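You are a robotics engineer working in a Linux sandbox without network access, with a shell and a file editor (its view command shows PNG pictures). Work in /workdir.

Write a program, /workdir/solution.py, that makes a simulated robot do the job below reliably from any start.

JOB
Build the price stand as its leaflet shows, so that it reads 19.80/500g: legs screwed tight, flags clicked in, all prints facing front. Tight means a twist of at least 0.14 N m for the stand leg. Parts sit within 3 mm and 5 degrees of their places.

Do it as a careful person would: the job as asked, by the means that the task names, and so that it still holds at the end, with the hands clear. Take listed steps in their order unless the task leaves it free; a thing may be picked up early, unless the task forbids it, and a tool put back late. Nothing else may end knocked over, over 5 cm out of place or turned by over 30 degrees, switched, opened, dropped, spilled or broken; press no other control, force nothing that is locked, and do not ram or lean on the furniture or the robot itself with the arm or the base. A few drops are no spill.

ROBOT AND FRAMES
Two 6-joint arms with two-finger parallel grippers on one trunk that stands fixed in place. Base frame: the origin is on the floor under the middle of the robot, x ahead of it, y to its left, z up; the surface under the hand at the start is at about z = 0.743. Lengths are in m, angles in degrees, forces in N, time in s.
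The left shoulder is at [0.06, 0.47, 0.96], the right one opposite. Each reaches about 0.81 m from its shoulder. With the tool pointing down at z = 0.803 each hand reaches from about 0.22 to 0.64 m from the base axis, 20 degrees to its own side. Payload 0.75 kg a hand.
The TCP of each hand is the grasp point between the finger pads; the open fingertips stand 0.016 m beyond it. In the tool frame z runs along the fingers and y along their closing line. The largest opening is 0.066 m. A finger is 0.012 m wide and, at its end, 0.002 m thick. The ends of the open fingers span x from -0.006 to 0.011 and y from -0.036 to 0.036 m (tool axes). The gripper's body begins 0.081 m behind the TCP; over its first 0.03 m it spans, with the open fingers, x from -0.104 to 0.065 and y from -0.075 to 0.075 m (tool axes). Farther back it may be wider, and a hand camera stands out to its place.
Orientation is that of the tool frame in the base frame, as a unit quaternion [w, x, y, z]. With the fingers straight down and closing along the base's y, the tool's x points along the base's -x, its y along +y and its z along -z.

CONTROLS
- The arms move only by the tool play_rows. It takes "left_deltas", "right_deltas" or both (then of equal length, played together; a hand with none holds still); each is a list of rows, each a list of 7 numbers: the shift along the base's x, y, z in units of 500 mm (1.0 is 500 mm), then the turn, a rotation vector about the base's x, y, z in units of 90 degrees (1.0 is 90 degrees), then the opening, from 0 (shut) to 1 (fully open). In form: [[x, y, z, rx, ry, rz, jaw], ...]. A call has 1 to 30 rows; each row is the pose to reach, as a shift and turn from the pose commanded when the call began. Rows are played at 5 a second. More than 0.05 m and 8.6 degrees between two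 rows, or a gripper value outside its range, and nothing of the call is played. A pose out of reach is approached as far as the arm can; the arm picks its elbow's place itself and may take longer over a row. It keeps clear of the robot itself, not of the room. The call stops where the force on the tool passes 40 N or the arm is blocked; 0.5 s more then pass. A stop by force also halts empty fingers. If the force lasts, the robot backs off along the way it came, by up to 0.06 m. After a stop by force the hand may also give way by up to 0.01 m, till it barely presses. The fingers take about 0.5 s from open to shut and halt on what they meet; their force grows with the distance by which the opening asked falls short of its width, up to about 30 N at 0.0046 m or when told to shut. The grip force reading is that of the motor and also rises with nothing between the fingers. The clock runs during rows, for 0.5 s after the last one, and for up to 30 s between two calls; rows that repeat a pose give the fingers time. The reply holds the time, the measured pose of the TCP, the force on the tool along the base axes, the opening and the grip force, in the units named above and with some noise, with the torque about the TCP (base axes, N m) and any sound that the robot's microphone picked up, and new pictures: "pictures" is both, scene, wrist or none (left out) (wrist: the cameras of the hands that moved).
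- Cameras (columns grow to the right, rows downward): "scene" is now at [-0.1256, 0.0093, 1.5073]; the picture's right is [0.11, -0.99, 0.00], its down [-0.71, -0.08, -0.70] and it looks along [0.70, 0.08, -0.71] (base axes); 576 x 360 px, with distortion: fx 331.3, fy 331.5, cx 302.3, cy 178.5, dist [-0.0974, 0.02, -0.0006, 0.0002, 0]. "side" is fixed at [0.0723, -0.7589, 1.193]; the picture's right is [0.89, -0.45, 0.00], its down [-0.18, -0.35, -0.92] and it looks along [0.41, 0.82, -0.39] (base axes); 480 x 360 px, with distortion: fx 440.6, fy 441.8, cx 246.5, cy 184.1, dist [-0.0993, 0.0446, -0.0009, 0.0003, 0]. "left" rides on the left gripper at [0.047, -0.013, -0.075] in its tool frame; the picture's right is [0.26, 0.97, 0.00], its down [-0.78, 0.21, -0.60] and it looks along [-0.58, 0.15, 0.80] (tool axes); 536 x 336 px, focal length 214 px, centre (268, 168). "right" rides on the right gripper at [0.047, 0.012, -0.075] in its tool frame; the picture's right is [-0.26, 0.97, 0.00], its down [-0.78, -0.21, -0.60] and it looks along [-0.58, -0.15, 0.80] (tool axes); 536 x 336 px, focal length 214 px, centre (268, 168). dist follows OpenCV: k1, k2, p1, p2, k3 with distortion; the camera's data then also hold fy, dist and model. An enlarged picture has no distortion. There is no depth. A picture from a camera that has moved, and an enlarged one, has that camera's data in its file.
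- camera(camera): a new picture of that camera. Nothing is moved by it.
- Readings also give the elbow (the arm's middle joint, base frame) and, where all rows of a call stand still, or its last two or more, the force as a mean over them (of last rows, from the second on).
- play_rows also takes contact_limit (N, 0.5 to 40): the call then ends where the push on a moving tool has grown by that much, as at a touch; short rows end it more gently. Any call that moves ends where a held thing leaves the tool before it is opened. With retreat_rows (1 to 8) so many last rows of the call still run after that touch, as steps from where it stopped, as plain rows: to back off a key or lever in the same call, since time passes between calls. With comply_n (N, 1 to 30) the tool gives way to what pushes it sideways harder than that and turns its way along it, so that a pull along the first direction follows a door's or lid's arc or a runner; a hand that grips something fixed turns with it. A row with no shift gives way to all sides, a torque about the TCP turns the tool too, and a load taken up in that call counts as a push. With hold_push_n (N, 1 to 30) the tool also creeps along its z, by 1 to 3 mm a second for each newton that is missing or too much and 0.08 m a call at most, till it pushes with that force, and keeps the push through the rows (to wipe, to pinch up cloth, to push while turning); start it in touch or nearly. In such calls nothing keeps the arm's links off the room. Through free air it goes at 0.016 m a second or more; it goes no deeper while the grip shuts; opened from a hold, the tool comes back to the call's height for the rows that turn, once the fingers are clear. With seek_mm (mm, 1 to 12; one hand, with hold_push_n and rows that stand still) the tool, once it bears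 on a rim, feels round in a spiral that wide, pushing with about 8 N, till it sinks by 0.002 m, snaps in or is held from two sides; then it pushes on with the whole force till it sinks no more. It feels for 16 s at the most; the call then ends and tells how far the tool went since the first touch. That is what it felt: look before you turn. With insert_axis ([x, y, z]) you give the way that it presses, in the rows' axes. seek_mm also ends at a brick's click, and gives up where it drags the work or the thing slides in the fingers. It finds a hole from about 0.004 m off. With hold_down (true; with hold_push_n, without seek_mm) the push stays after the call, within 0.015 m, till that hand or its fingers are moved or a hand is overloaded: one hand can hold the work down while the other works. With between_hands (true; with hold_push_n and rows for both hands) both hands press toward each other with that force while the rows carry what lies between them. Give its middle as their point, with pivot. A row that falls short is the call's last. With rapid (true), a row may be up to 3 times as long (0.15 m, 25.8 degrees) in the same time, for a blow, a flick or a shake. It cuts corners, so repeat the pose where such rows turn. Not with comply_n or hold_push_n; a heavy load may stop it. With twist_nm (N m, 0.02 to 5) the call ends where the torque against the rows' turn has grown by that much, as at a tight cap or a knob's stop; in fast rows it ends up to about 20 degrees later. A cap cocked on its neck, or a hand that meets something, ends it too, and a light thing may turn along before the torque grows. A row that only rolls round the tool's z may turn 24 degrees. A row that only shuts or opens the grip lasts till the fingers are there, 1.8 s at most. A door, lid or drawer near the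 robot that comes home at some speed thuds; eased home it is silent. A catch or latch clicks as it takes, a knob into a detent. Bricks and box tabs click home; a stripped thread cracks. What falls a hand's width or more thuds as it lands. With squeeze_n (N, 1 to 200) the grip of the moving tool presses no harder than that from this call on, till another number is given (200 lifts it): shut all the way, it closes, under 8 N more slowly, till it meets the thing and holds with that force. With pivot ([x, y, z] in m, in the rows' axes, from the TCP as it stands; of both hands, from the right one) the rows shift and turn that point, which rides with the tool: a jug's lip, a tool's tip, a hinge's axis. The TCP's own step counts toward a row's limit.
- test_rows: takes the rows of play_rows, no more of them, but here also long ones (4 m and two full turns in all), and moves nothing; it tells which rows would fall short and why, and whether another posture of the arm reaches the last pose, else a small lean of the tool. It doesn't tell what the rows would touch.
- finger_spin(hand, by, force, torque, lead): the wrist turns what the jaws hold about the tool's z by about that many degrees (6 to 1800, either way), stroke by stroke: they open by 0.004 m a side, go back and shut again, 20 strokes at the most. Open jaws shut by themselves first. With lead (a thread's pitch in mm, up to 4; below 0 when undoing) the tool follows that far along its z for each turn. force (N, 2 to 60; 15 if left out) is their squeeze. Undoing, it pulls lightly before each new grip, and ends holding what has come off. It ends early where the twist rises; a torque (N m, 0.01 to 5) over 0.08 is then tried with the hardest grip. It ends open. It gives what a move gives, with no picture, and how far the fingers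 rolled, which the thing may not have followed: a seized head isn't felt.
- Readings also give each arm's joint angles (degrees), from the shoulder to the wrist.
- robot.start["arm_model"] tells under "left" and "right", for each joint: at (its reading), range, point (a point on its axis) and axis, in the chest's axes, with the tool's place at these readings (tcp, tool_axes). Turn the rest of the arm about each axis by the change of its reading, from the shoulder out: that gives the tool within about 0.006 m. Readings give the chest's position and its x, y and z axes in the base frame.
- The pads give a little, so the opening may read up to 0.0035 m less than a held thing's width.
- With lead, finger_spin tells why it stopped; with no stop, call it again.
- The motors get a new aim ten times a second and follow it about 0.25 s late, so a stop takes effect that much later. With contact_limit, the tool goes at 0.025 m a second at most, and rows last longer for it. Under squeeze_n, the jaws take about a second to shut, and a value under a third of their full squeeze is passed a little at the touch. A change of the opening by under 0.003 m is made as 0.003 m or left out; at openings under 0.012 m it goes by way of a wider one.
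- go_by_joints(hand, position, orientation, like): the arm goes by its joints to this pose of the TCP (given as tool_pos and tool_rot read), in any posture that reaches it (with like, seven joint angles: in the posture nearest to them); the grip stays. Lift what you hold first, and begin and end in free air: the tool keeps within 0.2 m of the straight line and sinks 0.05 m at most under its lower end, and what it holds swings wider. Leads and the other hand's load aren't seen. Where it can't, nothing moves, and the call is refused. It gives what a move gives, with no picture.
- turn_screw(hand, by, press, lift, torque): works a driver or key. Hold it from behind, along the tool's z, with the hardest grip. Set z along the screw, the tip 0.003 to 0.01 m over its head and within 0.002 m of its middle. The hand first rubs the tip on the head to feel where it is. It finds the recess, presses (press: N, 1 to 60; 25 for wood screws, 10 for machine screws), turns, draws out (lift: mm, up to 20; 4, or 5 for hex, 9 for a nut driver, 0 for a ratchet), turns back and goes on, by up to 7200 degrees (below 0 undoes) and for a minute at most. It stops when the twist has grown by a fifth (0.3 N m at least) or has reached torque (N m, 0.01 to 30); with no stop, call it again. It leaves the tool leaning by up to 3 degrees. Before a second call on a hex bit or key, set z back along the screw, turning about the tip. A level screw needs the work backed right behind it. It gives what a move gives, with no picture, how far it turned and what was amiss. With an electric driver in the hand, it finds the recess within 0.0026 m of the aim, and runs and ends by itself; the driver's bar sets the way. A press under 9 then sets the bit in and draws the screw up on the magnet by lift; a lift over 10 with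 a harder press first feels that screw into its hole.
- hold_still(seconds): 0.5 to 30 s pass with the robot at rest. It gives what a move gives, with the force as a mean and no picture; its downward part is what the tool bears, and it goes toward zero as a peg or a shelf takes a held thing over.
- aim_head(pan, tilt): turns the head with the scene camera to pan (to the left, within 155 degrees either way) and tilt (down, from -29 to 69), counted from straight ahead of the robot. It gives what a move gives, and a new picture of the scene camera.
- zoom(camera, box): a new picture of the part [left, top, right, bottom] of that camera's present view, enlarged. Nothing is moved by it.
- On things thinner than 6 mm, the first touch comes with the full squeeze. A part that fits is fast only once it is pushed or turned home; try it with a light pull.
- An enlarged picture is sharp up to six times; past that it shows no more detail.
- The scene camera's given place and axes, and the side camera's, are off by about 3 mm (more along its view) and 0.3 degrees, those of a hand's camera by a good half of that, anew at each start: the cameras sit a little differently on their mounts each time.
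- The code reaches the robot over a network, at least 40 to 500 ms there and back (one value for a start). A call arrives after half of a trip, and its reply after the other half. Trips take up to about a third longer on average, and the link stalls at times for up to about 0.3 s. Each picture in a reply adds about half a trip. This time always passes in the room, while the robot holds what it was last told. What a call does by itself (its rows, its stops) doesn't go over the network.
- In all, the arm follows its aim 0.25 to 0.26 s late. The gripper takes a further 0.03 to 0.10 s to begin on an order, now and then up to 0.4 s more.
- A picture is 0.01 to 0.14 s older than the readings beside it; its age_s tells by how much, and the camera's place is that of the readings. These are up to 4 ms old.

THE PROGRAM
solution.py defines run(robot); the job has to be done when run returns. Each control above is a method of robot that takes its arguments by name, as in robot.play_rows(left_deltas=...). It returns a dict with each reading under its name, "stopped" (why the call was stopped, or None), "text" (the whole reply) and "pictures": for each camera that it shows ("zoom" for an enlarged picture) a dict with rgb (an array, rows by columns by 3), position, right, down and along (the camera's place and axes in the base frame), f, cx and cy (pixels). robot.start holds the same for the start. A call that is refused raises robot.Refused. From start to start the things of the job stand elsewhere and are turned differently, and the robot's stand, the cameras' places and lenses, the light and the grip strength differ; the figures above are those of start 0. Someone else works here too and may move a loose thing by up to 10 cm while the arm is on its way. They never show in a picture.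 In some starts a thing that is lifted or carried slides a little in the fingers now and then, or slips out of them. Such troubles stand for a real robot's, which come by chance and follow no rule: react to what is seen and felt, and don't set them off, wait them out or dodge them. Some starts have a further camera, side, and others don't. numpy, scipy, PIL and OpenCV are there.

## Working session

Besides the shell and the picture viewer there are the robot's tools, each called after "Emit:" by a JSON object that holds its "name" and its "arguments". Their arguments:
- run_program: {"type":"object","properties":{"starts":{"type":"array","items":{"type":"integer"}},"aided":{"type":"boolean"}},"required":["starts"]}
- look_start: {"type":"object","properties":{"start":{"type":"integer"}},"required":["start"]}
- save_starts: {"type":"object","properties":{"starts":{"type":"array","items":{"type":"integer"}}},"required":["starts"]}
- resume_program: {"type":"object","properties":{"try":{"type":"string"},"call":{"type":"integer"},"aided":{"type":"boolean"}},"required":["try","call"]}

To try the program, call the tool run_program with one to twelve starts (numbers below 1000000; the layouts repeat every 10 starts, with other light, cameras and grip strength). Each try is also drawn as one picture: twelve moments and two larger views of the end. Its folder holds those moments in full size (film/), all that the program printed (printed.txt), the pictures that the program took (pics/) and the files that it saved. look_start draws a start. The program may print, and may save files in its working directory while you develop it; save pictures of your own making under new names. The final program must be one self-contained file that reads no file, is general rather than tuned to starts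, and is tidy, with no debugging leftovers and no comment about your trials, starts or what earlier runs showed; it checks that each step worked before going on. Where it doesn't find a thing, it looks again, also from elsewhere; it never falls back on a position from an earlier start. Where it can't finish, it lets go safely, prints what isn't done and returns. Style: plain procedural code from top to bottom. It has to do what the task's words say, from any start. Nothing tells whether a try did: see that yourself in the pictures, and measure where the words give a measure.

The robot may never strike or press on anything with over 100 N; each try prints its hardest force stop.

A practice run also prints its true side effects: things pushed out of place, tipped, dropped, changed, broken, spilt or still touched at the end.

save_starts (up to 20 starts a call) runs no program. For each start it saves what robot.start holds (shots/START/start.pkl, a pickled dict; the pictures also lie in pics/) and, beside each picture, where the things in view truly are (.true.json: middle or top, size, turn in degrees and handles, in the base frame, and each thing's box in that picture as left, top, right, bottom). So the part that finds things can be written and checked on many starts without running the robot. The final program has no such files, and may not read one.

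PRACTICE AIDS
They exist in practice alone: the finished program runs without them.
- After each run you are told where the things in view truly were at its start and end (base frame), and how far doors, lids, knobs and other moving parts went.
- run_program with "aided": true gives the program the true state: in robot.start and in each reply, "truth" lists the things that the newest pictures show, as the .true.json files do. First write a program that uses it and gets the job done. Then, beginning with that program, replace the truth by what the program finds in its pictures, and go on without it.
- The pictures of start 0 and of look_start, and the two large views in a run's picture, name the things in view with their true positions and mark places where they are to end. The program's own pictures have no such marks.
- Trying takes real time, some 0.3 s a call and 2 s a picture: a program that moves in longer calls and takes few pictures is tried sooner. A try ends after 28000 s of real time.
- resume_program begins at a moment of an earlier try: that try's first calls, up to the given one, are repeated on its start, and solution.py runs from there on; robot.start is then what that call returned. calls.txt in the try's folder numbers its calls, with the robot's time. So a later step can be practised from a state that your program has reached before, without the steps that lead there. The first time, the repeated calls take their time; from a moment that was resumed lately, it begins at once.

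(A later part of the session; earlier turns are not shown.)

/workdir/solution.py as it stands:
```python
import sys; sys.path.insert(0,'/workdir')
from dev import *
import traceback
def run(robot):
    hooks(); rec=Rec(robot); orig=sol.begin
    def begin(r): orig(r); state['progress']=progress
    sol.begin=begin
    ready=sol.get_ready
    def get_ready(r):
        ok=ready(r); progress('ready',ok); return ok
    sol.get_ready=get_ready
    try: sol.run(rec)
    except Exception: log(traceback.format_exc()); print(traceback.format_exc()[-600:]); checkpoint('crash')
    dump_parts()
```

```bash
cd /workdir && cat src/p7.py; cat dev.py
```

```text
# ---------------------------------------------------------------------------- the job
# Each item has the part it goes on, its pose there, and how deep it sinks below the rim.

PLACES = {
    "left leg": ("foot", pose((0, STUD_Y, FOOT_TOP + 5.5)), 6.5),
    "right leg": ("foot", pose((0, -STUD_Y, FOOT_TOP + 5.5)), 6.5),
    "rail": ("foot", up(FOOT_TOP + LEG_SHOULDER), LEG_TOP - LEG_SHOULDER),
    **{tile: ("rail", pose((POCKET_X, y, RAIL_TOP - POCKET_DEPTH + 28)), POCKET_DEPTH)
       for tile, (y, _) in POCKETS.items()},
    "card": ("rail", pose((SLOT_X, 0, RAIL_TOP - SLOT_DEPTH)), SLOT_DEPTH),
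    "star": ("rail", pose((0, HOLE_Y, RAIL_TOP + 2)), PIN_LENGTH - 2),
    "round": ("rail", pose((0, -HOLE_Y, RAIL_TOP + 2)), PIN_LENGTH - 2),
}


def goal_of(item):
    """Where an item is to end, also while the rail is not yet on its legs."""
    parent, place, _ = PLACES[item]
    on_legs = parent == "foot" or parent_of("rail") == "foot"
    return (where(parent) if on_legs else goal_of("rail")) @ place


def part_for(item):
    """The name of the part that is to become an item of the stand; None if it is missing."""
    if not known("foot") or not known("rail"):
        return None
    if item in TILES:
        return tile_named(item)
    if not item.endswith("leg"):
        return item if known(item) else None
    legs = [name for name in parts if parts[name]["kind"] == "leg" and known(name)]
    stud = goal_of(item)[:3, 3]
    legs = [name for name in legs if parent_of(name) != "foot" or np.linalg.norm(middle(name) - stud) < 60]
    return min(legs, key=lambda name: (not held(name), np.linalg.norm(middle(name) - stud)), default=None)


def is_seated(item):
    name = part_for(item)
    if name is None or held(name):
        return False
    error = inv(goal_of(item)) @ where(name)
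    if item.endswith("leg"):
        return np.hypot(*error[:2, 3]) < 3 and error[2, 3] < 3.5 and error[2, 2] > np.cos(9 * DEG)
    loose = {"star": 2.5, "round": 2.5, "card": 1.25}.get(item, 1)
    return np.linalg.norm(error[:3, 3]) < 2.7 * loose and angle(error) < 4.5 * loose * DEG


def carry_out(name, step, item=None):
    """Takes a part, or puts the held part where the plan says."""
    if not held(name):
        return take(name, step, lambda: item is None or part_for(item) == name)
    if step["final"]:
        return put(name, *PLACES[item])
    return put(name, "board", step["target"], HOLDER_DEPTH.get(name, 0))


def set_aside(name, keep_free):
    """Sets a part down where it is out of the way and handy for later."""
    items = [item for item in PLACES if part_for(item) == name]
    goal = goal_of(items[0]) if items else where(name)
    for _ in range(6):
        step = known(name) and not state["search"] and plan(name, goal, keep_free=keep_free)
        if not step:
            return False
        was_held = held(name)
        if carry_out(name, step) and was_held:
            return True
    return False


def room_round(T, kind, margin):
    corners = apply(T, SHAPES[kind]["corners"])
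    return placed_boxes(np.eye(4), np.c_[corners.min(0) - margin, corners.max(0) + margin].reshape(1, 6))


def free_hands(but=None):
    """Sets down whatever the hands hold, except one part."""
    for hand in HANDS:
        name = arms[hand]["held"]
        if name and name != but and holds(name):
            set_aside(name, placed_boxes(np.eye(4), SURROUNDINGS))
            if held(name):
                put_back(name)


def clear_way(name, item):
    """Moves the loose part that keeps the hands from an item or from its place."""
    goal = goal_of(item)
    needed = [part_for(other) for other in PLACES if not is_seated(other)]
    others = sorted({other for other in needed if other and other != name}, key=lambda other: min(
        np.linalg.norm(apply(where(other), OUTLINES[parts[other]["kind"]][:, :3]) - point, axis=1).min()
        for point in (middle(name), goal[:3, 3])))
    for without in [[other] for other in others[:4]] + [others[1::-1], others[2::-1]]:
        step = plan(name, goal, without)
        if step is None:
            continue
        other = without[-1]
        if other not in HOLDER_DEPTH:
            return set_aside(other, [box for T in (where(name), step["target"], goal)
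                                     for box in room_round(T, parts[name]["kind"], 35)])
        keep_free = room_round(where(other), other, 20)
        arms[step["hand"]]["held"] = name
        lift = plan(other, where(other))
        arms[step["hand"]]["held"] = None
        return bool(lift) and carry_out(other, lift) and park(lift["hand"]) and set_aside(name, keep_free)
    return False


def clear_rail_room():
    """Moves the tiles that the hands could no longer reach once the rail is on."""
    rail = placed_boxes(goal_of("rail"), np.array([(-22, 22, -153, 153, -FOOT_TOP - LEG_SHOULDER, RAIL_TOP),
                                                   (-16, -3, -120, 120, RAIL_TOP, 76)], float))
    for tile in POCKETS:
        name = part_for(tile)
        if name:
            now, later = (first_grasps(name, obstacles([name, "rail"]) + more)[1].min() for more in ([], rail))
            if later > now + 2.5:
                set_aside(name, rail)


def fit(item):
    """Brings an item to its place, step by step, looking again whenever something is amiss."""
    setbacks, knocks = 0, state["knocks"]
    for _ in range(30):
        if state["search"] or part_for(item) is None:
            survey()
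        name = part_for(item)
        if is_seated(item) or setbacks > 2 or state["knocks"] > knocks + 4:
            break
        free_hands(but=name)
        if state["search"] or (held(name) and not holds(name)):
            continue
        step = name and plan(name, goal_of(item))
        if step:
            print(item, name, "held" if held(name) else "take", step["hand"], step["final"], step["cost"])
            carry_out(name, step, item)
        elif held(name):
            put_back(name)
            setbacks += 0.5
        else:
            setbacks += 0.5 if name and clear_way(name, item) else 1
    return is_seated(item)


def get_ready(robot):
    """Learns how the cameras sit, finds the board and then all the parts."""
    begin(robot)
    ahead = np.array([450.0, 0, 750])
    add_node("base", "board", pose(-ahead))
    state["lens"]["scene"], state["search"] = robot.start["pictures"]["scene"], False
    for hand in HANDS:
        set_jaw(hand, FULL_OPENING)
        calibrate_mount(hand)
    for hand in HANDS:
        park(hand)
    if not any(find_board(ahead + shift) for shift in ((0, 0, 0), (0, 250, 0), (0, -250, 0), (150, 0, 0))):
        return False
    survey(least=2)
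    return True


def fit_leg(item):
    return any(fit(item) and screw(part_for(item), PLACES[item][1][1, 3]) for _ in range(4))


def look_over_stand():
    """Looks at each part on the rail with the hands out of the way, and marks those that are gone."""
    for hand in HANDS:
        park(hand)
    all_in_place()
    for name in [name for name in parts if parent_of(name) == "rail"]:
        if look("scene", round_about(middle(name), shape_of(name)["radius"] + 12), 5, name).get(name, 1) < 0.5:
            lose(name)


def build():
    """Does the leaflet's steps in their order, and goes over them again till the stand is right.
    Returns what is not done."""
    items = list(PLACES)
    for k, item in enumerate(items[:2]):
        done = fit_leg(item)
        state["progress"](item, done)
        if not done:
            return items[k:]
    clear_rail_room()
    clicked = False
    for _ in range(5):
        for k, item in list(enumerate(items))[2:]:
            if not is_seated(item):
                done = fit(item)
                state["progress"](item, done)
                if not done:
                    return items[k:]
                if item == "rail":
                    pin_down("rail", PLACES["rail"][1], SEATED)
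        clicked = clicked or click_flags()
        state["progress"]("click", clicked)
        look_over_stand()
        if is_seated("card") and card_lean() > MOST_LEAN:
            straighten_card()
            look_over_stand()
            state["progress"]("straight", card_lean())
        checks = {item: is_seated(item) for item in items[2:]}
        checks["clicking the flags in"] = clicked
        checks["standing the card upright"] = known("card") and card_lean() <= MOST_LEAN
        left = [step for step, done in checks.items() if not done]
        if not left:
            break
    return left


def run(robot):
    left = ["everything, as the work board was not found"]
    try:
        if get_ready(robot):
            left = build()
    except robot.Refused as refusal:
        left = [f"the rest of the job, as the robot refused a move ({refusal})"]
    free_hands()
    for hand in HANDS:
        park(hand)
    print("Not done: " + ", ".join(left) if left else "The price stand is built.")
"""dev helpers: truth, drawing"""
import re, sys, json, glob, pickle, time
sys.path.insert(0,'/workdir')
import numpy as np, cv2
import sol
from sol import *
np.set_printoptions(precision=2,suppress=True,linewidth=200)
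NAMES={'tile rail':('rail','rail'),'yuan tile':('yuan','tile30'),'number one tile':('one','tile30'),'number nine tile':('nine','tile30'),'point tile':('point','tile16'),
 'number eight tile':('eight','tile30'),'number zero tile':('zero','tile30'),'weight tile':('weight','tile44'),'red name card':('card','card'),'orange star flag':('star','star'),
 'green round flag':('round','round'),'number five tile':('five','tile30'),'number three tile':('three','tile30'),'number seven tile':('seven','tile30'),'stand foot':('foot','foot')}
def truth_things(s):
    seen={}
    for f in glob.glob(f'/workdir/shots/{s%10}/pics/*.true.json')+glob.glob(f'/workdir/shots/{s%10+10}/pics/*.true.json'):
        for t in json.load(open(f))['things']:
            n=t['name']
            if n=='stand leg': n='leg L' if t['centre'][1]>[x for x in (-0.01,-0.01,0.04,-0.01,0.09,-0.11,-0.01,-0.04,0.09,0.09)][s%10] else 'leg R'
            seen[n]=t
    return seen
def truth_board(s):
    c=truth_things(s)['red name card']['centre']; return np.array([c[0]*1000-140,c[1]*1000,751])
def truth_parts(s):
    """approximate poses in board frame (lying/leaning orientation only approximate)"""
    th=truth_things(s); o=truth_board(s); out={}
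    for n,t in th.items():
        if n not in NAMES and not n.startswith('leg'): continue
        name,kind=NAMES.get(n,(n,'leg')); c=np.array(t['centre'])*1000-o
        R=turn(EZ,(t['yaw']+90)*DEG)
        if t['tilt']>5: R=R@turn(EY,t['tilt']*DEG)
        out[name]=(kind,pose(c)@R@pose(-SHAPES[kind]['centre']))
    for name,kind,T in (('foot','foot',pose((-25,0,0))),('seven','tile30',pose((116,225,29))),('three','tile30',pose((-58,225,29))),('five','tile30',pose((-116,-225,29)))):
        out.setdefault(name,(kind,T))
    return out
def save(im,f='/workdir/tmp/a.png'): cv2.imwrite(f,np.ascontiguousarray(im[...,::-1]))
def overlay(view,sc=2,names=None):
    im=cv2.resize((255*(view['rgb']/255.)**0.7).astype(np.uint8),None,fx=sc,fy=sc,interpolation=cv2.INTER_CUBIC)
    for n in names or parts:
        e=seen_edges(view,shape_of(n),where(n),solids([n]),most=900)
        if len(e)<3: continue
        px,nr,_=edge_lines(view,e,np.zeros(3)); r,st=nearest_edges(view,px,nr,1.2)
        for p,a in zip(px,r):
            x,y=((p+0.5)*sc).astype(int); im[max(y-1,0):y+1,max(x-1,0):x+1]=(0,255,0) if abs(a)<1.2 else (255,0,255)
    return im
def grid(ims,cols):
    h=max(i.shape[0] for i in ims); w=max(i.shape[1] for i in ims); ims=[np.pad(i,((0,h-i.shape[0]),(0,w-i.shape[1]),(0,0))) for i in ims]
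    while len(ims)%cols: ims.append(ims[0]*0)
    return np.vstack([np.hstack(ims[i:i+cols]) for i in range(0,len(ims),cols)])
def six(T): return np.r_[T[:3,3],rotvec(T[:3,:3])/DEG]
def sd(name,other='board',centre=None): return np.sqrt(np.diag(doubt(name,other,middle(name) if centre is None else centre)))/LOOSE
class Fake:
    def __init__(s,start): s.start=start
def setup_truth(s,start=None,robot=None,spread=1.0):
    start=start or pickle.load(open(f'/workdir/shots/{s}/start.pkl','rb')); begin(robot or Fake(start))
    nodes['base']['T']=pose(-truth_board(s)); loosen('base',np.array([3,3,2,.05*DEG,.05*DEG,.5*DEG]),np.eye(4))
    for n,(k,T) in truth_parts(s).items(): put_part(n,k,T,LOOSE*spread)
class Rec:
    """records all calls"""
    def __init__(s,robot): s.robot=robot; s.start=robot.start; s.Refused=robot.Refused; s.log=[]; s.n=0
    def __getattr__(s,name):
        def call(**kw):
            s.n+=1
            r=getattr(s.robot,name)(**kw)
            for l in r.get('text','').split('\n'):
                if l and not re.match(r'(left_|right_|clock|chest|head pan|(left|right) joints allow)',l) and name not in('zoom','camera','aim_head'): log('   TEXT',s.n,l[:200])
            return r
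        return call
    def dump(s): pickle.dump((s.start,s.log),open('log.pkl','wb'))
VIEWS=[]
def hook_views(out='ov'):
    import os; os.makedirs(out,exist_ok=True); orig=sol.track_all
    def track_all(view,last=None):
        f=orig(view,last); n=state['robot'].n
        names=[k for k in parts if known(k) and k in f and k!='board']
        cv2.imwrite('%s/%04d_%s.jpg'%(out,n,view['camera'].split()[0]),overlay(view,1.5,names or ['board'])[...,::-1],[cv2.IMWRITE_JPEG_QUALITY,88])
        log('  look',n,view['camera'].split()[0],' '.join('%s%s %.2f'%('*'*(k==last),k.replace(' ','_'),x) for k,x in f.items()))
        return f
    sol.track_all=track_all
def log(*a):
    with open('log.txt','a') as f: print(*a,file=f)
def fmt(x):
    if isinstance(x,np.ndarray) and x.shape==(4,4): return str(six(x).round(1))
    if isinstance(x,dict): return '{%s}'%' '.join('%s=%s'%(k,fmt(v)) for k,v in x.items() if k in('hand','tool','width','cost','final','target','kind','rest','mark'))
    if isinstance(x,(list,tuple)): return '[%s]'%' '.join(map(fmt,x[:4]))
    if isinstance(x,np.ndarray): return str(x.round(2)) if x.size<8 else '..'
    return '%.2f'%x if isinstance(x,float) else str(x)
DEPTH=[0]
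def trace(*names):
    for fn in names:
        def wrap(*a,_f=getattr(sol,fn),_n=fn,**k):
            t=time.process_time(); log('#'*(DEPTH[0]+1),state['robot'].n,'t=%.0f'%state['reply']['clock'],_n,*[fmt(x) for x in a if not(isinstance(x,dict) and 'rgb' in x)]); DEPTH[0]+=1
            try: r=_f(*a,**k)
            finally: DEPTH[0]-=1
            if _n not in('lose','adopt'): log('#'*(DEPTH[0]+1),state['robot'].n,_n,'->',fmt(r),'cpu %.0f'%(time.process_time()-t))
            return r
        setattr(sol,fn,wrap)
def hook_moves():
    sol.print=lambda *a: log('>>',state['robot'].n,*map(fmt,a))
    orig=sol.follow
    def follow(hand,postures,*a,**k):
        r=orig(hand,postures,*a,**k); T=links(hand,postures[-1])[6]; A=links(hand,arms[hand]['q'])[6]; n=arms[hand]['held']; r0=r; r='' if r else 'STOPPED'
        log('  move',state['robot'].n,hand,len(postures),'miss',between(T,A,T[:3,3])[:3].round(1),'open %.1f'%arms[hand]['opening'],(fmt(where(n))+' inhand '+fmt(nodes[n]['T'])) if n in parts else '','trim',arms[hand]['trim'][:3].round(1),r)
        return r0
    sol.follow=follow
def dump_parts():
    for n in parts:
        if n!='board': log('   part',n,nodes[n]['parent'],fmt(nodes[n]['T']),'LOST'*parts[n]['lost'],list(TILES)[ROWS[parts[n]['kind']][parts[n]['prints'][ROWS[parts[n]['kind']]].max(1).argmax()]] if n.startswith('tile') else '')
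def progress(item,done):
    log('PROGRESS',item,done,state['reply']['clock']); dump_parts(); checkpoint(item)
def hooks():
    hook_views(); hook_moves(); trace('survey','lose','adopt','plan','grip','put','let_go','wind','put_back','straighten_card','click_flags','set_aside','clear_way','fit')
    orig=sol.travel
    def travel(*a,**k):
        r=orig(*a,**k)
        if not r: log('  TRAVEL FAILED',*map(fmt,a))
        return r
    sol.travel=travel
def checkpoint(tag):
    st={k:v for k,v in state.items() if k not in('robot','progress')}; n=state['robot'].n
    pickle.dump((st,nodes,parts,arms,n),open('ck_%s.pkl'%tag.replace(' ',''),'wb')); log('CHECKPOINT',tag,n)
def restore(robot,f):
    st,no,pa,ar,n=pickle.load(open('/workdir/runs/'+f,'rb')); rec=Rec(robot); rec.n=n
    for a,b in ((state,st),(nodes,no),(parts,pa),(arms,ar)): a.clear(); a.update(b)
    state['robot']=rec; state['progress']=progress; return rec
def start_no():
    import os; return int(os.getcwd().split('start')[-1].split('_')[0])
```

```bash
cd /workdir && (time ./py tmp/d7.py 30 2>&1 | tail -5) && (time ./py tmp/logic.py 31 2>&1 | tail -5); cat solution.py | head -3; nproc; free -m
```

```text
missing ['tile30']
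left camera {'board': 0.9, 'rail': 0.86, 'foot': 0.9, 'card': 1.0, 'leg 0': 0.78, 'tile30 0': 1.0, 'tile30 4': 1.0, 'tile30 5': 1.0, 'tile30 6': 0.97, 'tile16': 0.97}
missing []
30 [('yuan', 0, 0), ('one', 0, 0), ('nine', 0, 1), ('point', 0, 0), ('eight', 0, 0), ('zero', 1, 1), ('weight', 0, 0), ('three', 0, 1), ('five', 0, 1), ('seven', 0, 1)] 33s
[ 3.57 -1.5  -3.46] [array([ 0.78,  0.28,  0.42, -1.4 , -2.13, -3.03]), array([ 0.76,  0.4 ,  0.24, -2.55, -1.03,  1.15])]
31 l l w0.2 w0.3 leftl r r w0.2 w0.3 right r rail r l yuan l l l l one r nine r point l eight r zero l weigh r card l star r round l r click strai [] 42s
import sys; sys.path.insert(0,'/workdir')
from dev import *
import traceback
2
               total        used        free      shared  buff/cache   available
Mem:            3984         373        3485          13         358        3610
Swap:              0           0           0
real	0m33.212s
user	0m34.319s
sys	0m0.858s

real	0m42.375s
user	0m42.014s
sys	0m0.356s
```

Emit:
{"name": "run_program", "arguments": {"starts": [110,111,113,114,115,116,118]}}

```text
start 110: the program ran to its end; ended at 1563 s after 1093 calls; force stops 0; side effects: none; picture: runs/024_start110/film.png
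truly, at the start (base frame, m): tile rail middle [0.535, -0.01, 0.768], turned -90.0 degrees; yuan tile middle [0.656, -0.183, 0.748], turned -71.0 degrees; number one tile middle [0.309, -0.016, 0.779], turned 176.0 degrees; number nine tile middle [0.382, -0.298, 0.771], turned -136.0 degrees; point tile middle [0.571, -0.235, 0.78], turned -90.0 degrees; number eight tile middle [0.599, 0.136, 0.779], turned -174.0 degrees; number zero tile middle [0.625, -0.064, 0.771], turned -108.0 degrees; weight tile middle [0.455, 0.215, 0.78], turned -90.0 degrees; red name card middle [0.595, -0.01, 0.814], turned -90.0 degrees; stand leg middle [0.354, 0.127, 0.762], turned -173.0 degrees; stand leg middle [0.355, -0.165, 0.782], turned -90.0 degrees; orange star flag middle [0.33, 0.05, 0.832], turned -90.0 degrees; green round flag middle [0.33, -0.07, 0.831], turned -90.0 degrees; number five tile middle [0.339, -0.235, 0.78], turned -90.0 degrees; number three tile middle [0.397, 0.215, 0.78], turned -90.0 degrees; stand foot middle [0.43, -0.01, 0.763], turned -90.0 degrees
truly, at the end (base frame, m): tile rail middle [0.429, -0.011, 0.83], turned -91.0 degrees; yuan tile middle [0.421, 0.091, 0.861], turned -91.0 degrees; number one tile middle [0.32, -0.148, 0.779], turned -61.0 degrees; number nine tile middle [0.42, 0.023, 0.861], turned -91.0 degrees; point tile middle [0.42, -0.005, 0.861], turned -91.0 degrees; number eight tile middle [0.419, -0.031, 0.861], turned -91.0 degrees; number zero tile middle [0.419, -0.065, 0.861], turned -91.0 degrees; weight tile middle [0.418, -0.106, 0.861], turned -91.0 degrees; red name card middle [0.521, -0.001, 0.76], turned -90.0 degrees; stand leg middle [0.43, 0.069, 0.795], turned 75.0 degrees; stand leg middle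 [0.428, -0.091, 0.795], turned 98.0 degrees; orange star flag middle [0.431, 0.125, 0.913], turned -91.0 degrees; green round flag middle [0.427, -0.147, 0.911], turned -91.0 degrees; clear divider middle [0.39, -0.436, 0.79], turned 0.0 degrees; clear divider middle [0.39, -0.398, 0.79], turned 0.0 degrees; clear divider middle [0.39, -0.474, 0.79], turned 0.0 degrees

start 111: the program ran to its end; ended at 1252 s after 936 calls; force stops 0; side effects: none; picture: runs/024_start111/film.png
truly, at the start (base frame, m): tile rail middle [0.535, -0.01, 0.768], turned -90.0 degrees; yuan tile middle [0.414, -0.189, 0.779], turned 123.0 degrees; number one tile middle [0.659, 0.212, 0.748], turned -84.0 degrees; number nine tile middle [0.527, -0.188, 0.779], turned -118.0 degrees; point tile middle [0.571, -0.235, 0.78], turned -90.0 degrees; number eight tile middle [0.471, 0.266, 0.771], turned -22.0 degrees; number zero tile middle [0.308, -0.139, 0.779], turned -67.0 degrees; weight tile middle [0.455, 0.215, 0.78], turned -90.0 degrees; red name card middle [0.595, -0.01, 0.814], turned -90.0 degrees; stand leg middle [0.359, 0.123, 0.762], turned -84.0 degrees; stand leg middle [0.369, -0.157, 0.762], turned -70.0 degrees; orange star flag middle [0.33, 0.05, 0.832], turned -90.0 degrees; green round flag middle [0.33, -0.07, 0.831], turned -90.0 degrees; number three tile middle [0.397, 0.215, 0.78], turned -90.0 degrees; stand foot middle [0.43, -0.01, 0.763], turned -90.0 degrees; number seven tile middle [0.571, 0.215, 0.78], turned -90.0 degrees
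truly, at the end (base frame, m): tile rail middle [0.431, -0.01, 0.83], turned -90.0 degrees; yuan tile middle [0.422, 0.091, 0.861], turned -90.0 degrees; number one tile middle [0.422, 0.057, 0.861], turned -90.0 degrees; number nine tile middle [0.422, 0.024, 0.861], turned -90.0 degrees; point tile middle [0.422, -0.003, 0.861], turned -90.0 degrees; number eight tile middle [0.422, -0.03, 0.861], turned -90.0 degrees; number zero tile middle [0.421, -0.064, 0.861], turned -90.0 degrees; weight tile middle [0.422, -0.105, 0.861], turned -90.0 degrees; red name card middle [0.438, -0.01, 0.895], turned -90.0 degrees; stand leg middle [0.431, 0.07, 0.795], turned 43.0 degrees; stand leg middle [0.43, -0.09, 0.795], turned -47.0 degrees; orange star flag middle [0.431, 0.126, 0.913], turned -90.0 degrees; green round flag middle [0.431, -0.146, 0.911], turned -90.0 degrees; clear divider middle [0.39, -0.436, 0.79], turned 0.0 degrees; clear divider middle [0.39, -0.398, 0.79], turned 0.0 degrees; clear divider middle [0.39, -0.474, 0.79], turned 0.0 degrees

start 113: the program ran to its end; ended at 1621 s after 904 calls; force stops 0; side effects: none; picture: runs/024_start113/film.png
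truly, at the start (base frame, m): tile rail middle [0.535, -0.01, 0.768], turned -90.0 degrees; yuan tile middle [0.529, -0.32, 0.764], turned 161.0 degrees; number one tile middle [0.36, 0.278, 0.771], turned -127.0 degrees; number nine tile middle [0.303, -0.171, 0.779], turned 91.0 degrees; point tile middle [0.571, -0.235, 0.78], turned -90.0 degrees; number eight tile middle [0.251, 0.133, 0.745], turned 91.0 degrees; number zero tile middle [0.657, -0.208, 0.748], turned -79.0 degrees; weight tile middle [0.455, 0.215, 0.78], turned -90.0 degrees; red name card middle [0.595, -0.01, 0.814], turned -90.0 degrees; stand leg middle [0.355, 0.145, 0.782], turned -90.0 degrees; stand leg middle [0.355, -0.165, 0.782], turned -90.0 degrees; orange star flag middle [0.33, 0.05, 0.832], turned -90.0 degrees; green round flag middle [0.33, -0.07, 0.831], turned -90.0 degrees; number three tile middle [0.397, 0.215, 0.78], turned -90.0 degrees; stand foot middle [0.43, -0.01, 0.763], turned -90.0 degrees; parts board middle [0.455, -0.01, 0.756], turned -90.0 degrees
truly, at the end (base frame, m): tile rail middle [0.428, -0.01, 0.83], turned -91.0 degrees; yuan tile middle [0.421, 0.092, 0.861], turned -91.0 degrees; number one tile middle [0.42, 0.057, 0.861], turned -91.0 degrees; number nine tile middle [0.419, 0.024, 0.861], turned -91.0 degrees; point tile middle [0.419, -0.003, 0.861], turned -91.0 degrees; number eight tile middle [0.419, -0.03, 0.861], turned -91.0 degrees; number zero tile middle [0.418, -0.064, 0.861], turned -91.0 degrees; weight tile middle [0.418, -0.106, 0.861], turned -91.0 degrees; red name card middle [0.463, -0.025, 0.81], turned -91.0 degrees; stand leg middle [0.429, 0.07, 0.795], turned 163.0 degrees; stand leg middle [0.427, -0.09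, 0.795], turned 33.0 degrees; orange star flag middle [0.33, 0.05, 0.832], turned -90.0 degrees; green round flag middle [0.33, -0.07, 0.831], turned -90.0 degrees; clear divider middle [0.39, -0.436, 0.79], turned 0.0 degrees; clear divider middle [0.39, -0.398, 0.79], turned 0.0 degrees; clear divider middle [0.39, -0.474, 0.79], turned 0.0 degrees

start 114: the program ran to its end; ended at 1715 s after 1047 calls; force stops 0; side effects: none; picture: runs/024_start114/film.png
truly, at the start (base frame, m): tile rail middle [0.535, 0.09, 0.768], turned -90.0 degrees; yuan tile middle [0.446, -0.072, 0.779], turned 141.0 degrees; number one tile middle [0.486, 0.245, 0.779], turned 69.0 degrees; number nine tile middle [0.603, -0.225, 0.761], turned -165.0 degrees; point tile middle [0.571, -0.135, 0.78], turned -90.0 degrees; number eight tile middle [0.371, 0.37, 0.771], turned -50.0 degrees; number zero tile middle [0.376, -0.051, 0.779], turned -173.0 degrees; weight tile middle [0.455, 0.315, 0.78], turned -90.0 degrees; red name card middle [0.595, 0.09, 0.814], turned -90.0 degrees; stand leg middle [0.355, 0.245, 0.782], turned -90.0 degrees; stand leg middle [0.373, -0.084, 0.763], turned -20.0 degrees; orange star flag middle [0.33, 0.15, 0.832], turned -90.0 degrees; green round flag middle [0.33, 0.03, 0.831], turned -90.0 degrees; number five tile middle [0.339, -0.135, 0.78], turned -90.0 degrees; clear divider middle [0.39, -0.26, 0.79], turned 0.0 degrees; clear divider middle [0.39, -0.298, 0.79], turned 0.0 degrees
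truly, at the end (base frame, m): tile rail middle [0.431, 0.089, 0.83], turned -90.0 degrees; yuan tile middle [0.421, 0.19, 0.861], turned -90.0 degrees; number one tile middle [0.422, 0.157, 0.861], turned -90.0 degrees; number nine tile middle [0.322, 0.23, 0.779], turned -90.0 degrees; point tile middle [0.422, 0.096, 0.861], turned -90.0 degrees; number eight tile middle [0.423, 0.068, 0.861], turned -90.0 degrees; number zero tile middle [0.423, 0.035, 0.861], turned -90.0 degrees; weight tile middle [0.423, -0.006, 0.861], turned -90.0 degrees; red name card middle [0.473, 0.096, 0.807], turned -90.0 degrees; stand leg middle [0.431, 0.169, 0.795], turned 95.0 degrees; stand leg middle [0.431, 0.009, 0.795], turned -59.0 degrees; orange star flag middle [0.43, 0.225, 0.913], turned -89.0 degrees; green round flag middle [0.432, -0.047, 0.911], turned -90.0 degrees; purple price tag middle [0.335, -0.45, 0.768], turned -90.0 degrees; clear divider middle [0.39, -0.374, 0.79], turned 0.0 degrees; clear divider middle [0.39, -0.336, 0.79], turned 0.0 degrees

start 115: the program ran to its end; ended at 1312 s after 927 calls; force stops 0; side effects: none; picture: runs/024_start115/film.png
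truly, at the start (base frame, m): tile rail middle [0.535, -0.11, 0.768], turned -90.0 degrees; yuan tile middle [0.504, -0.387, 0.771], turned -22.0 degrees; number one tile middle [0.578, 0.021, 0.779], turned 71.0 degrees; number nine tile middle [0.4, -0.419, 0.76], turned 14.0 degrees; point tile middle [0.571, -0.335, 0.78], turned -90.0 degrees; number eight tile middle [0.434, 0.053, 0.779], turned -72.0 degrees; number zero tile middle [0.431, -0.256, 0.779], turned 119.0 degrees; weight tile middle [0.455, 0.115, 0.78], turned -90.0 degrees; red name card middle [0.595, -0.11, 0.814], turned -90.0 degrees; stand leg middle [0.353, 0.032, 0.762], turned 161.0 degrees; stand leg middle [0.355, -0.265, 0.782], turned -90.0 degrees; orange star flag middle [0.33, -0.05, 0.832], turned -90.0 degrees; green round flag middle [0.33, -0.17, 0.831], turned -90.0 degrees; number three tile middle [0.397, 0.115, 0.78], turned -90.0 degrees; stand foot middle [0.43, -0.11, 0.763], turned -90.0 degrees; parts board middle [0.455, -0.11, 0.756], turned -90.0 degrees
truly, at the end (base frame, m): tile rail middle [0.427, -0.11, 0.83], turned -89.0 degrees; yuan tile middle [0.416, -0.008, 0.861], turned -89.0 degrees; number one tile middle [0.417, -0.043, 0.861], turned -89.0 degrees; number nine tile middle [0.417, -0.077, 0.861], turned -89.0 degrees; point tile middle [0.418, -0.104, 0.861], turned -89.0 degrees; number eight tile middle [0.418, -0.13, 0.861], turned -89.0 degrees; number zero tile middle [0.419, -0.164, 0.861], turned -89.0 degrees; weight tile middle [0.42, -0.205, 0.861], turned -89.0 degrees; red name card middle [0.441, -0.109, 0.895], turned -89.0 degrees; stand leg middle [0.426, -0.031, 0.795], turned -62.0 degrees; stand leg middle [0.428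, -0.191, 0.795], turned 163.0 degrees; orange star flag middle [0.425, 0.026, 0.913], turned -89.0 degrees; green round flag middle [0.429, -0.246, 0.911], turned -89.0 degrees; clear divider middle [0.39, -0.46, 0.79], turned 0.0 degrees; number five tile middle [0.339, -0.335, 0.78], turned -90.0 degrees; clear divider middle [0.39, -0.498, 0.79], turned 0.0 degrees

start 116: the program ran to its end; ended at 1390 s after 984 calls; force stops 0; side effects: none; picture: runs/024_start116/film.png
truly, at the start (base frame, m): tile rail middle [0.535, -0.01, 0.768], turned -90.0 degrees; yuan tile middle [0.311, -0.184, 0.779], turned 46.0 degrees; number one tile middle [0.604, 0.117, 0.779], turned -179.0 degrees; number nine tile middle [0.328, -0.117, 0.779], turned -4.0 degrees; point tile middle [0.571, -0.235, 0.78], turned -90.0 degrees; number eight tile middle [0.298, 0.256, 0.771], turned 52.0 degrees; number zero tile middle [0.631, -0.329, 0.745], turned 5.0 degrees; weight tile middle [0.455, 0.215, 0.78], turned -90.0 degrees; red name card middle [0.595, -0.01, 0.814], turned -90.0 degrees; stand leg middle [0.366, 0.143, 0.762], turned -135.0 degrees; stand leg middle [0.355, -0.165, 0.782], turned -90.0 degrees; orange star flag middle [0.33, 0.05, 0.832], turned -90.0 degrees; green round flag middle [0.33, -0.07, 0.831], turned -90.0 degrees; number three tile middle [0.397, 0.215, 0.78], turned -90.0 degrees; stand foot middle [0.43, -0.01, 0.763], turned -90.0 degrees; parts board middle [0.455, -0.01, 0.756], turned -90.0 degrees
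truly, at the end (base frame, m): tile rail middle [0.43, -0.01, 0.83], turned -90.0 degrees; yuan tile middle [0.422, 0.093, 0.861], turned -90.0 degrees; number one tile middle [0.422, 0.058, 0.861], turned -90.0 degrees; number nine tile middle [0.421, 0.024, 0.861], turned -90.0 degrees; point tile middle [0.421, -0.002, 0.861], turned -90.0 degrees; number eight tile middle [0.421, -0.029, 0.861], turned -90.0 degrees; number zero tile middle [0.421, -0.064, 0.861], turned -90.0 degrees; weight tile middle [0.421, -0.104, 0.861], turned -90.0 degrees; red name card middle [0.442, -0.01, 0.895], turned -90.0 degrees; stand leg middle [0.431, 0.07, 0.795], turned 49.0 degrees; stand leg middle [0.431, -0.09, 0.795], turned 83.0 degrees; orange star flag middle [0.431, 0.126, 0.913], turned -90.0 degrees; green round flag middle [0.43, -0.146, 0.911], turned -90.0 degrees; clear divider middle [0.389, -0.436, 0.79], turned 0.0 degrees; clear divider middle [0.389, -0.398, 0.79], turned 0.0 degrees; clear divider middle [0.389, -0.474, 0.79], turned 0.0 degrees

start 118: the program ran to its end; ended at 845 s after 487 calls; force stops 0; side effects: none; picture: runs/024_start118/film.png
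truly, at the start (base frame, m): tile rail middle [0.582, 0.061, 0.768], turned 91.0 degrees; yuan tile middle [0.491, -0.185, 0.771], turned 48.0 degrees; number one tile middle [0.607, 0.268, 0.779], turned 5.0 degrees; number nine tile middle [0.417, 0.006, 0.779], turned 101.0 degrees; point tile middle [0.621, -0.135, 0.78], turned -90.0 degrees; number eight tile middle [0.348, 0.299, 0.779], turned 85.0 degrees; number zero tile middle [0.566, -0.208, 0.757], turned -120.0 degrees; weight tile middle [0.505, 0.315, 0.78], turned -90.0 degrees; red name card middle [0.645, 0.09, 0.814], turned -90.0 degrees; stand leg middle [0.404, 0.262, 0.762], turned -72.0 degrees; stand leg middle [0.405, -0.065, 0.782], turned -90.0 degrees; orange star flag middle [0.38, 0.15, 0.832], turned -90.0 degrees; green round flag middle [0.38, 0.03, 0.831], turned -90.0 degrees; number five tile middle [0.389, -0.135, 0.78], turned -90.0 degrees; clear divider middle [0.44, -0.26, 0.79], turned 0.0 degrees; number three tile middle [0.447, 0.315, 0.78], turned -90.0 degrees
truly, at the end (base frame, m): tile rail middle [0.582, 0.061, 0.768], turned 91.0 degrees; yuan tile middle [0.491, -0.185, 0.771], turned 48.0 degrees; number one tile middle [0.608, 0.268, 0.779], turned 5.0 degrees; number nine tile middle [0.372, -0.049, 0.779], turned -1.0 degrees; point tile middle [0.621, -0.135, 0.78], turned -90.0 degrees; number eight tile middle [0.349, 0.299, 0.779], turned 85.0 degrees; number zero tile middle [0.566, -0.208, 0.757], turned -120.0 degrees; weight tile middle [0.506, 0.315, 0.78], turned -90.0 degrees; red name card middle [0.645, 0.09, 0.814], turned -90.0 degrees; stand leg middle [0.473, 0.173, 0.795], turned 137.0 degrees; stand leg middle [0.476, 0.013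, 0.795], turned -9.0 degrees; orange star flag middle [0.38, 0.15, 0.832], turned -90.0 degrees; green round flag middle [0.38, 0.03, 0.831], turned -90.0 degrees; purple price tag middle [0.385, -0.45, 0.768], turned -90.0 degrees; clear divider middle [0.44, -0.374, 0.79], turned 0.0 degrees; clear divider middle [0.44, -0.336, 0.79], turned 0.0 degrees
```

```bash
cd /workdir; for s in 110 111 113 114 115 116 118; do echo "=== $s"; cat runs/024_start$s/printed.txt | tail -3; grep -E "PROGRESS|lose|FAILED|Traceback" runs/024_start$s/log.txt | cut -c1-140 | head -60; done
```

```text
=== 110
PROGRESS ready True 68.7
PROGRESS left leg True 319.0
PROGRESS right leg True 528.6
PROGRESS rail True 564.9
PROGRESS yuan True 755.1
PROGRESS one True 800.1
PROGRESS nine True 839.8
PROGRESS point True 878.1
PROGRESS eight True 959.5
PROGRESS zero True 1088.9
PROGRESS weight True 1137.0
PROGRESS card True 1181.6
PROGRESS star True 1219.5
PROGRESS round True 1263.6
PROGRESS click True 1318.2
#### 1058 t=1469 lose card
PROGRESS one False 1528.3
=== 111
PROGRESS ready True 70.6
PROGRESS left leg True 303.1
PROGRESS right leg True 540.4
PROGRESS rail True 576.0
PROGRESS yuan True 664.1
PROGRESS one True 834.3
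PROGRESS nine True 879.0
PROGRESS point True 915.1
PROGRESS eight True 954.8
PROGRESS zero True 990.4
PROGRESS weight True 1040.1
PROGRESS card True 1081.8
PROGRESS star True 1120.5
PROGRESS round True 1163.7
PROGRESS click True 1214.5
PROGRESS straight 0.9243068710318685 1249.3
PROGRESS nine False 1249.3
=== 113
PROGRESS ready True 71.3
PROGRESS left leg True 291.3
PROGRESS right leg True 519.9
PROGRESS rail True 558.6
PROGRESS yuan True 710.6
PROGRESS one True 764.0
PROGRESS nine True 879.2
PROGRESS point True 937.2
PROGRESS eight True 1104.5
PROGRESS zero True 1326.2
PROGRESS weight True 1388.1
#### 834 t=1442 lose card
PROGRESS card False 1615.1
=== 114
PROGRESS ready True 71.4
PROGRESS left leg True 291.1
PROGRESS right leg True 611.5
PROGRESS rail True 703.4
PROGRESS yuan True 750.0
PROGRESS one True 804.7
### 514 t=868 lose tile30 7
PROGRESS nine True 1033.4
PROGRESS point True 1128.0
PROGRESS eight True 1173.7
PROGRESS zero True 1226.1
PROGRESS weight True 1267.4
PROGRESS card True 1307.1
PROGRESS star True 1349.5
PROGRESS round True 1395.1
PROGRESS click True 1457.3
#### 1018 t=1616 lose card
PROGRESS nine False 1691.5
=== 115
PROGRESS ready True 59.6
PROGRESS left leg True 357.2
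PROGRESS right leg True 556.9
PROGRESS rail True 634.5
PROGRESS yuan True 669.7
PROGRESS one True 766.0
PROGRESS nine True 909.7
PROGRESS point True 943.3
PROGRESS eight True 979.7
PROGRESS zero True 1022.1
PROGRESS weight True 1115.7
PROGRESS card True 1150.4
PROGRESS star True 1199.5
PROGRESS round True 1241.4
PROGRESS click True 1298.6
PROGRESS eight False 1307.8
=== 116
PROGRESS ready True 58.2
PROGRESS left leg True 245.4
PROGRESS right leg True 472.2
PROGRESS rail True 513.4
PROGRESS yuan True 603.2
PROGRESS one True 649.2
### 431 t=680 lose tile30 7
PROGRESS nine True 708.3
PROGRESS point True 751.9
PROGRESS eight True 805.0
  TRAVEL FAILED right [  58.1 -139.8   40.7  179.5    0.4    1.6]
### 658 t=996 lose tile30 7
PROGRESS zero True 1128.8
PROGRESS weight True 1172.2
PROGRESS card True 1218.6
PROGRESS star True 1261.2
PROGRESS round True 1299.5
PROGRESS click True 1349.5
PROGRESS straight 2.3114983627573853 1386.2
PROGRESS nine False 1386.2
=== 118
PROGRESS ready True 102.4
PROGRESS left leg True 396.3
PROGRESS right leg True 780.0
PROGRESS rail False 827.5
```

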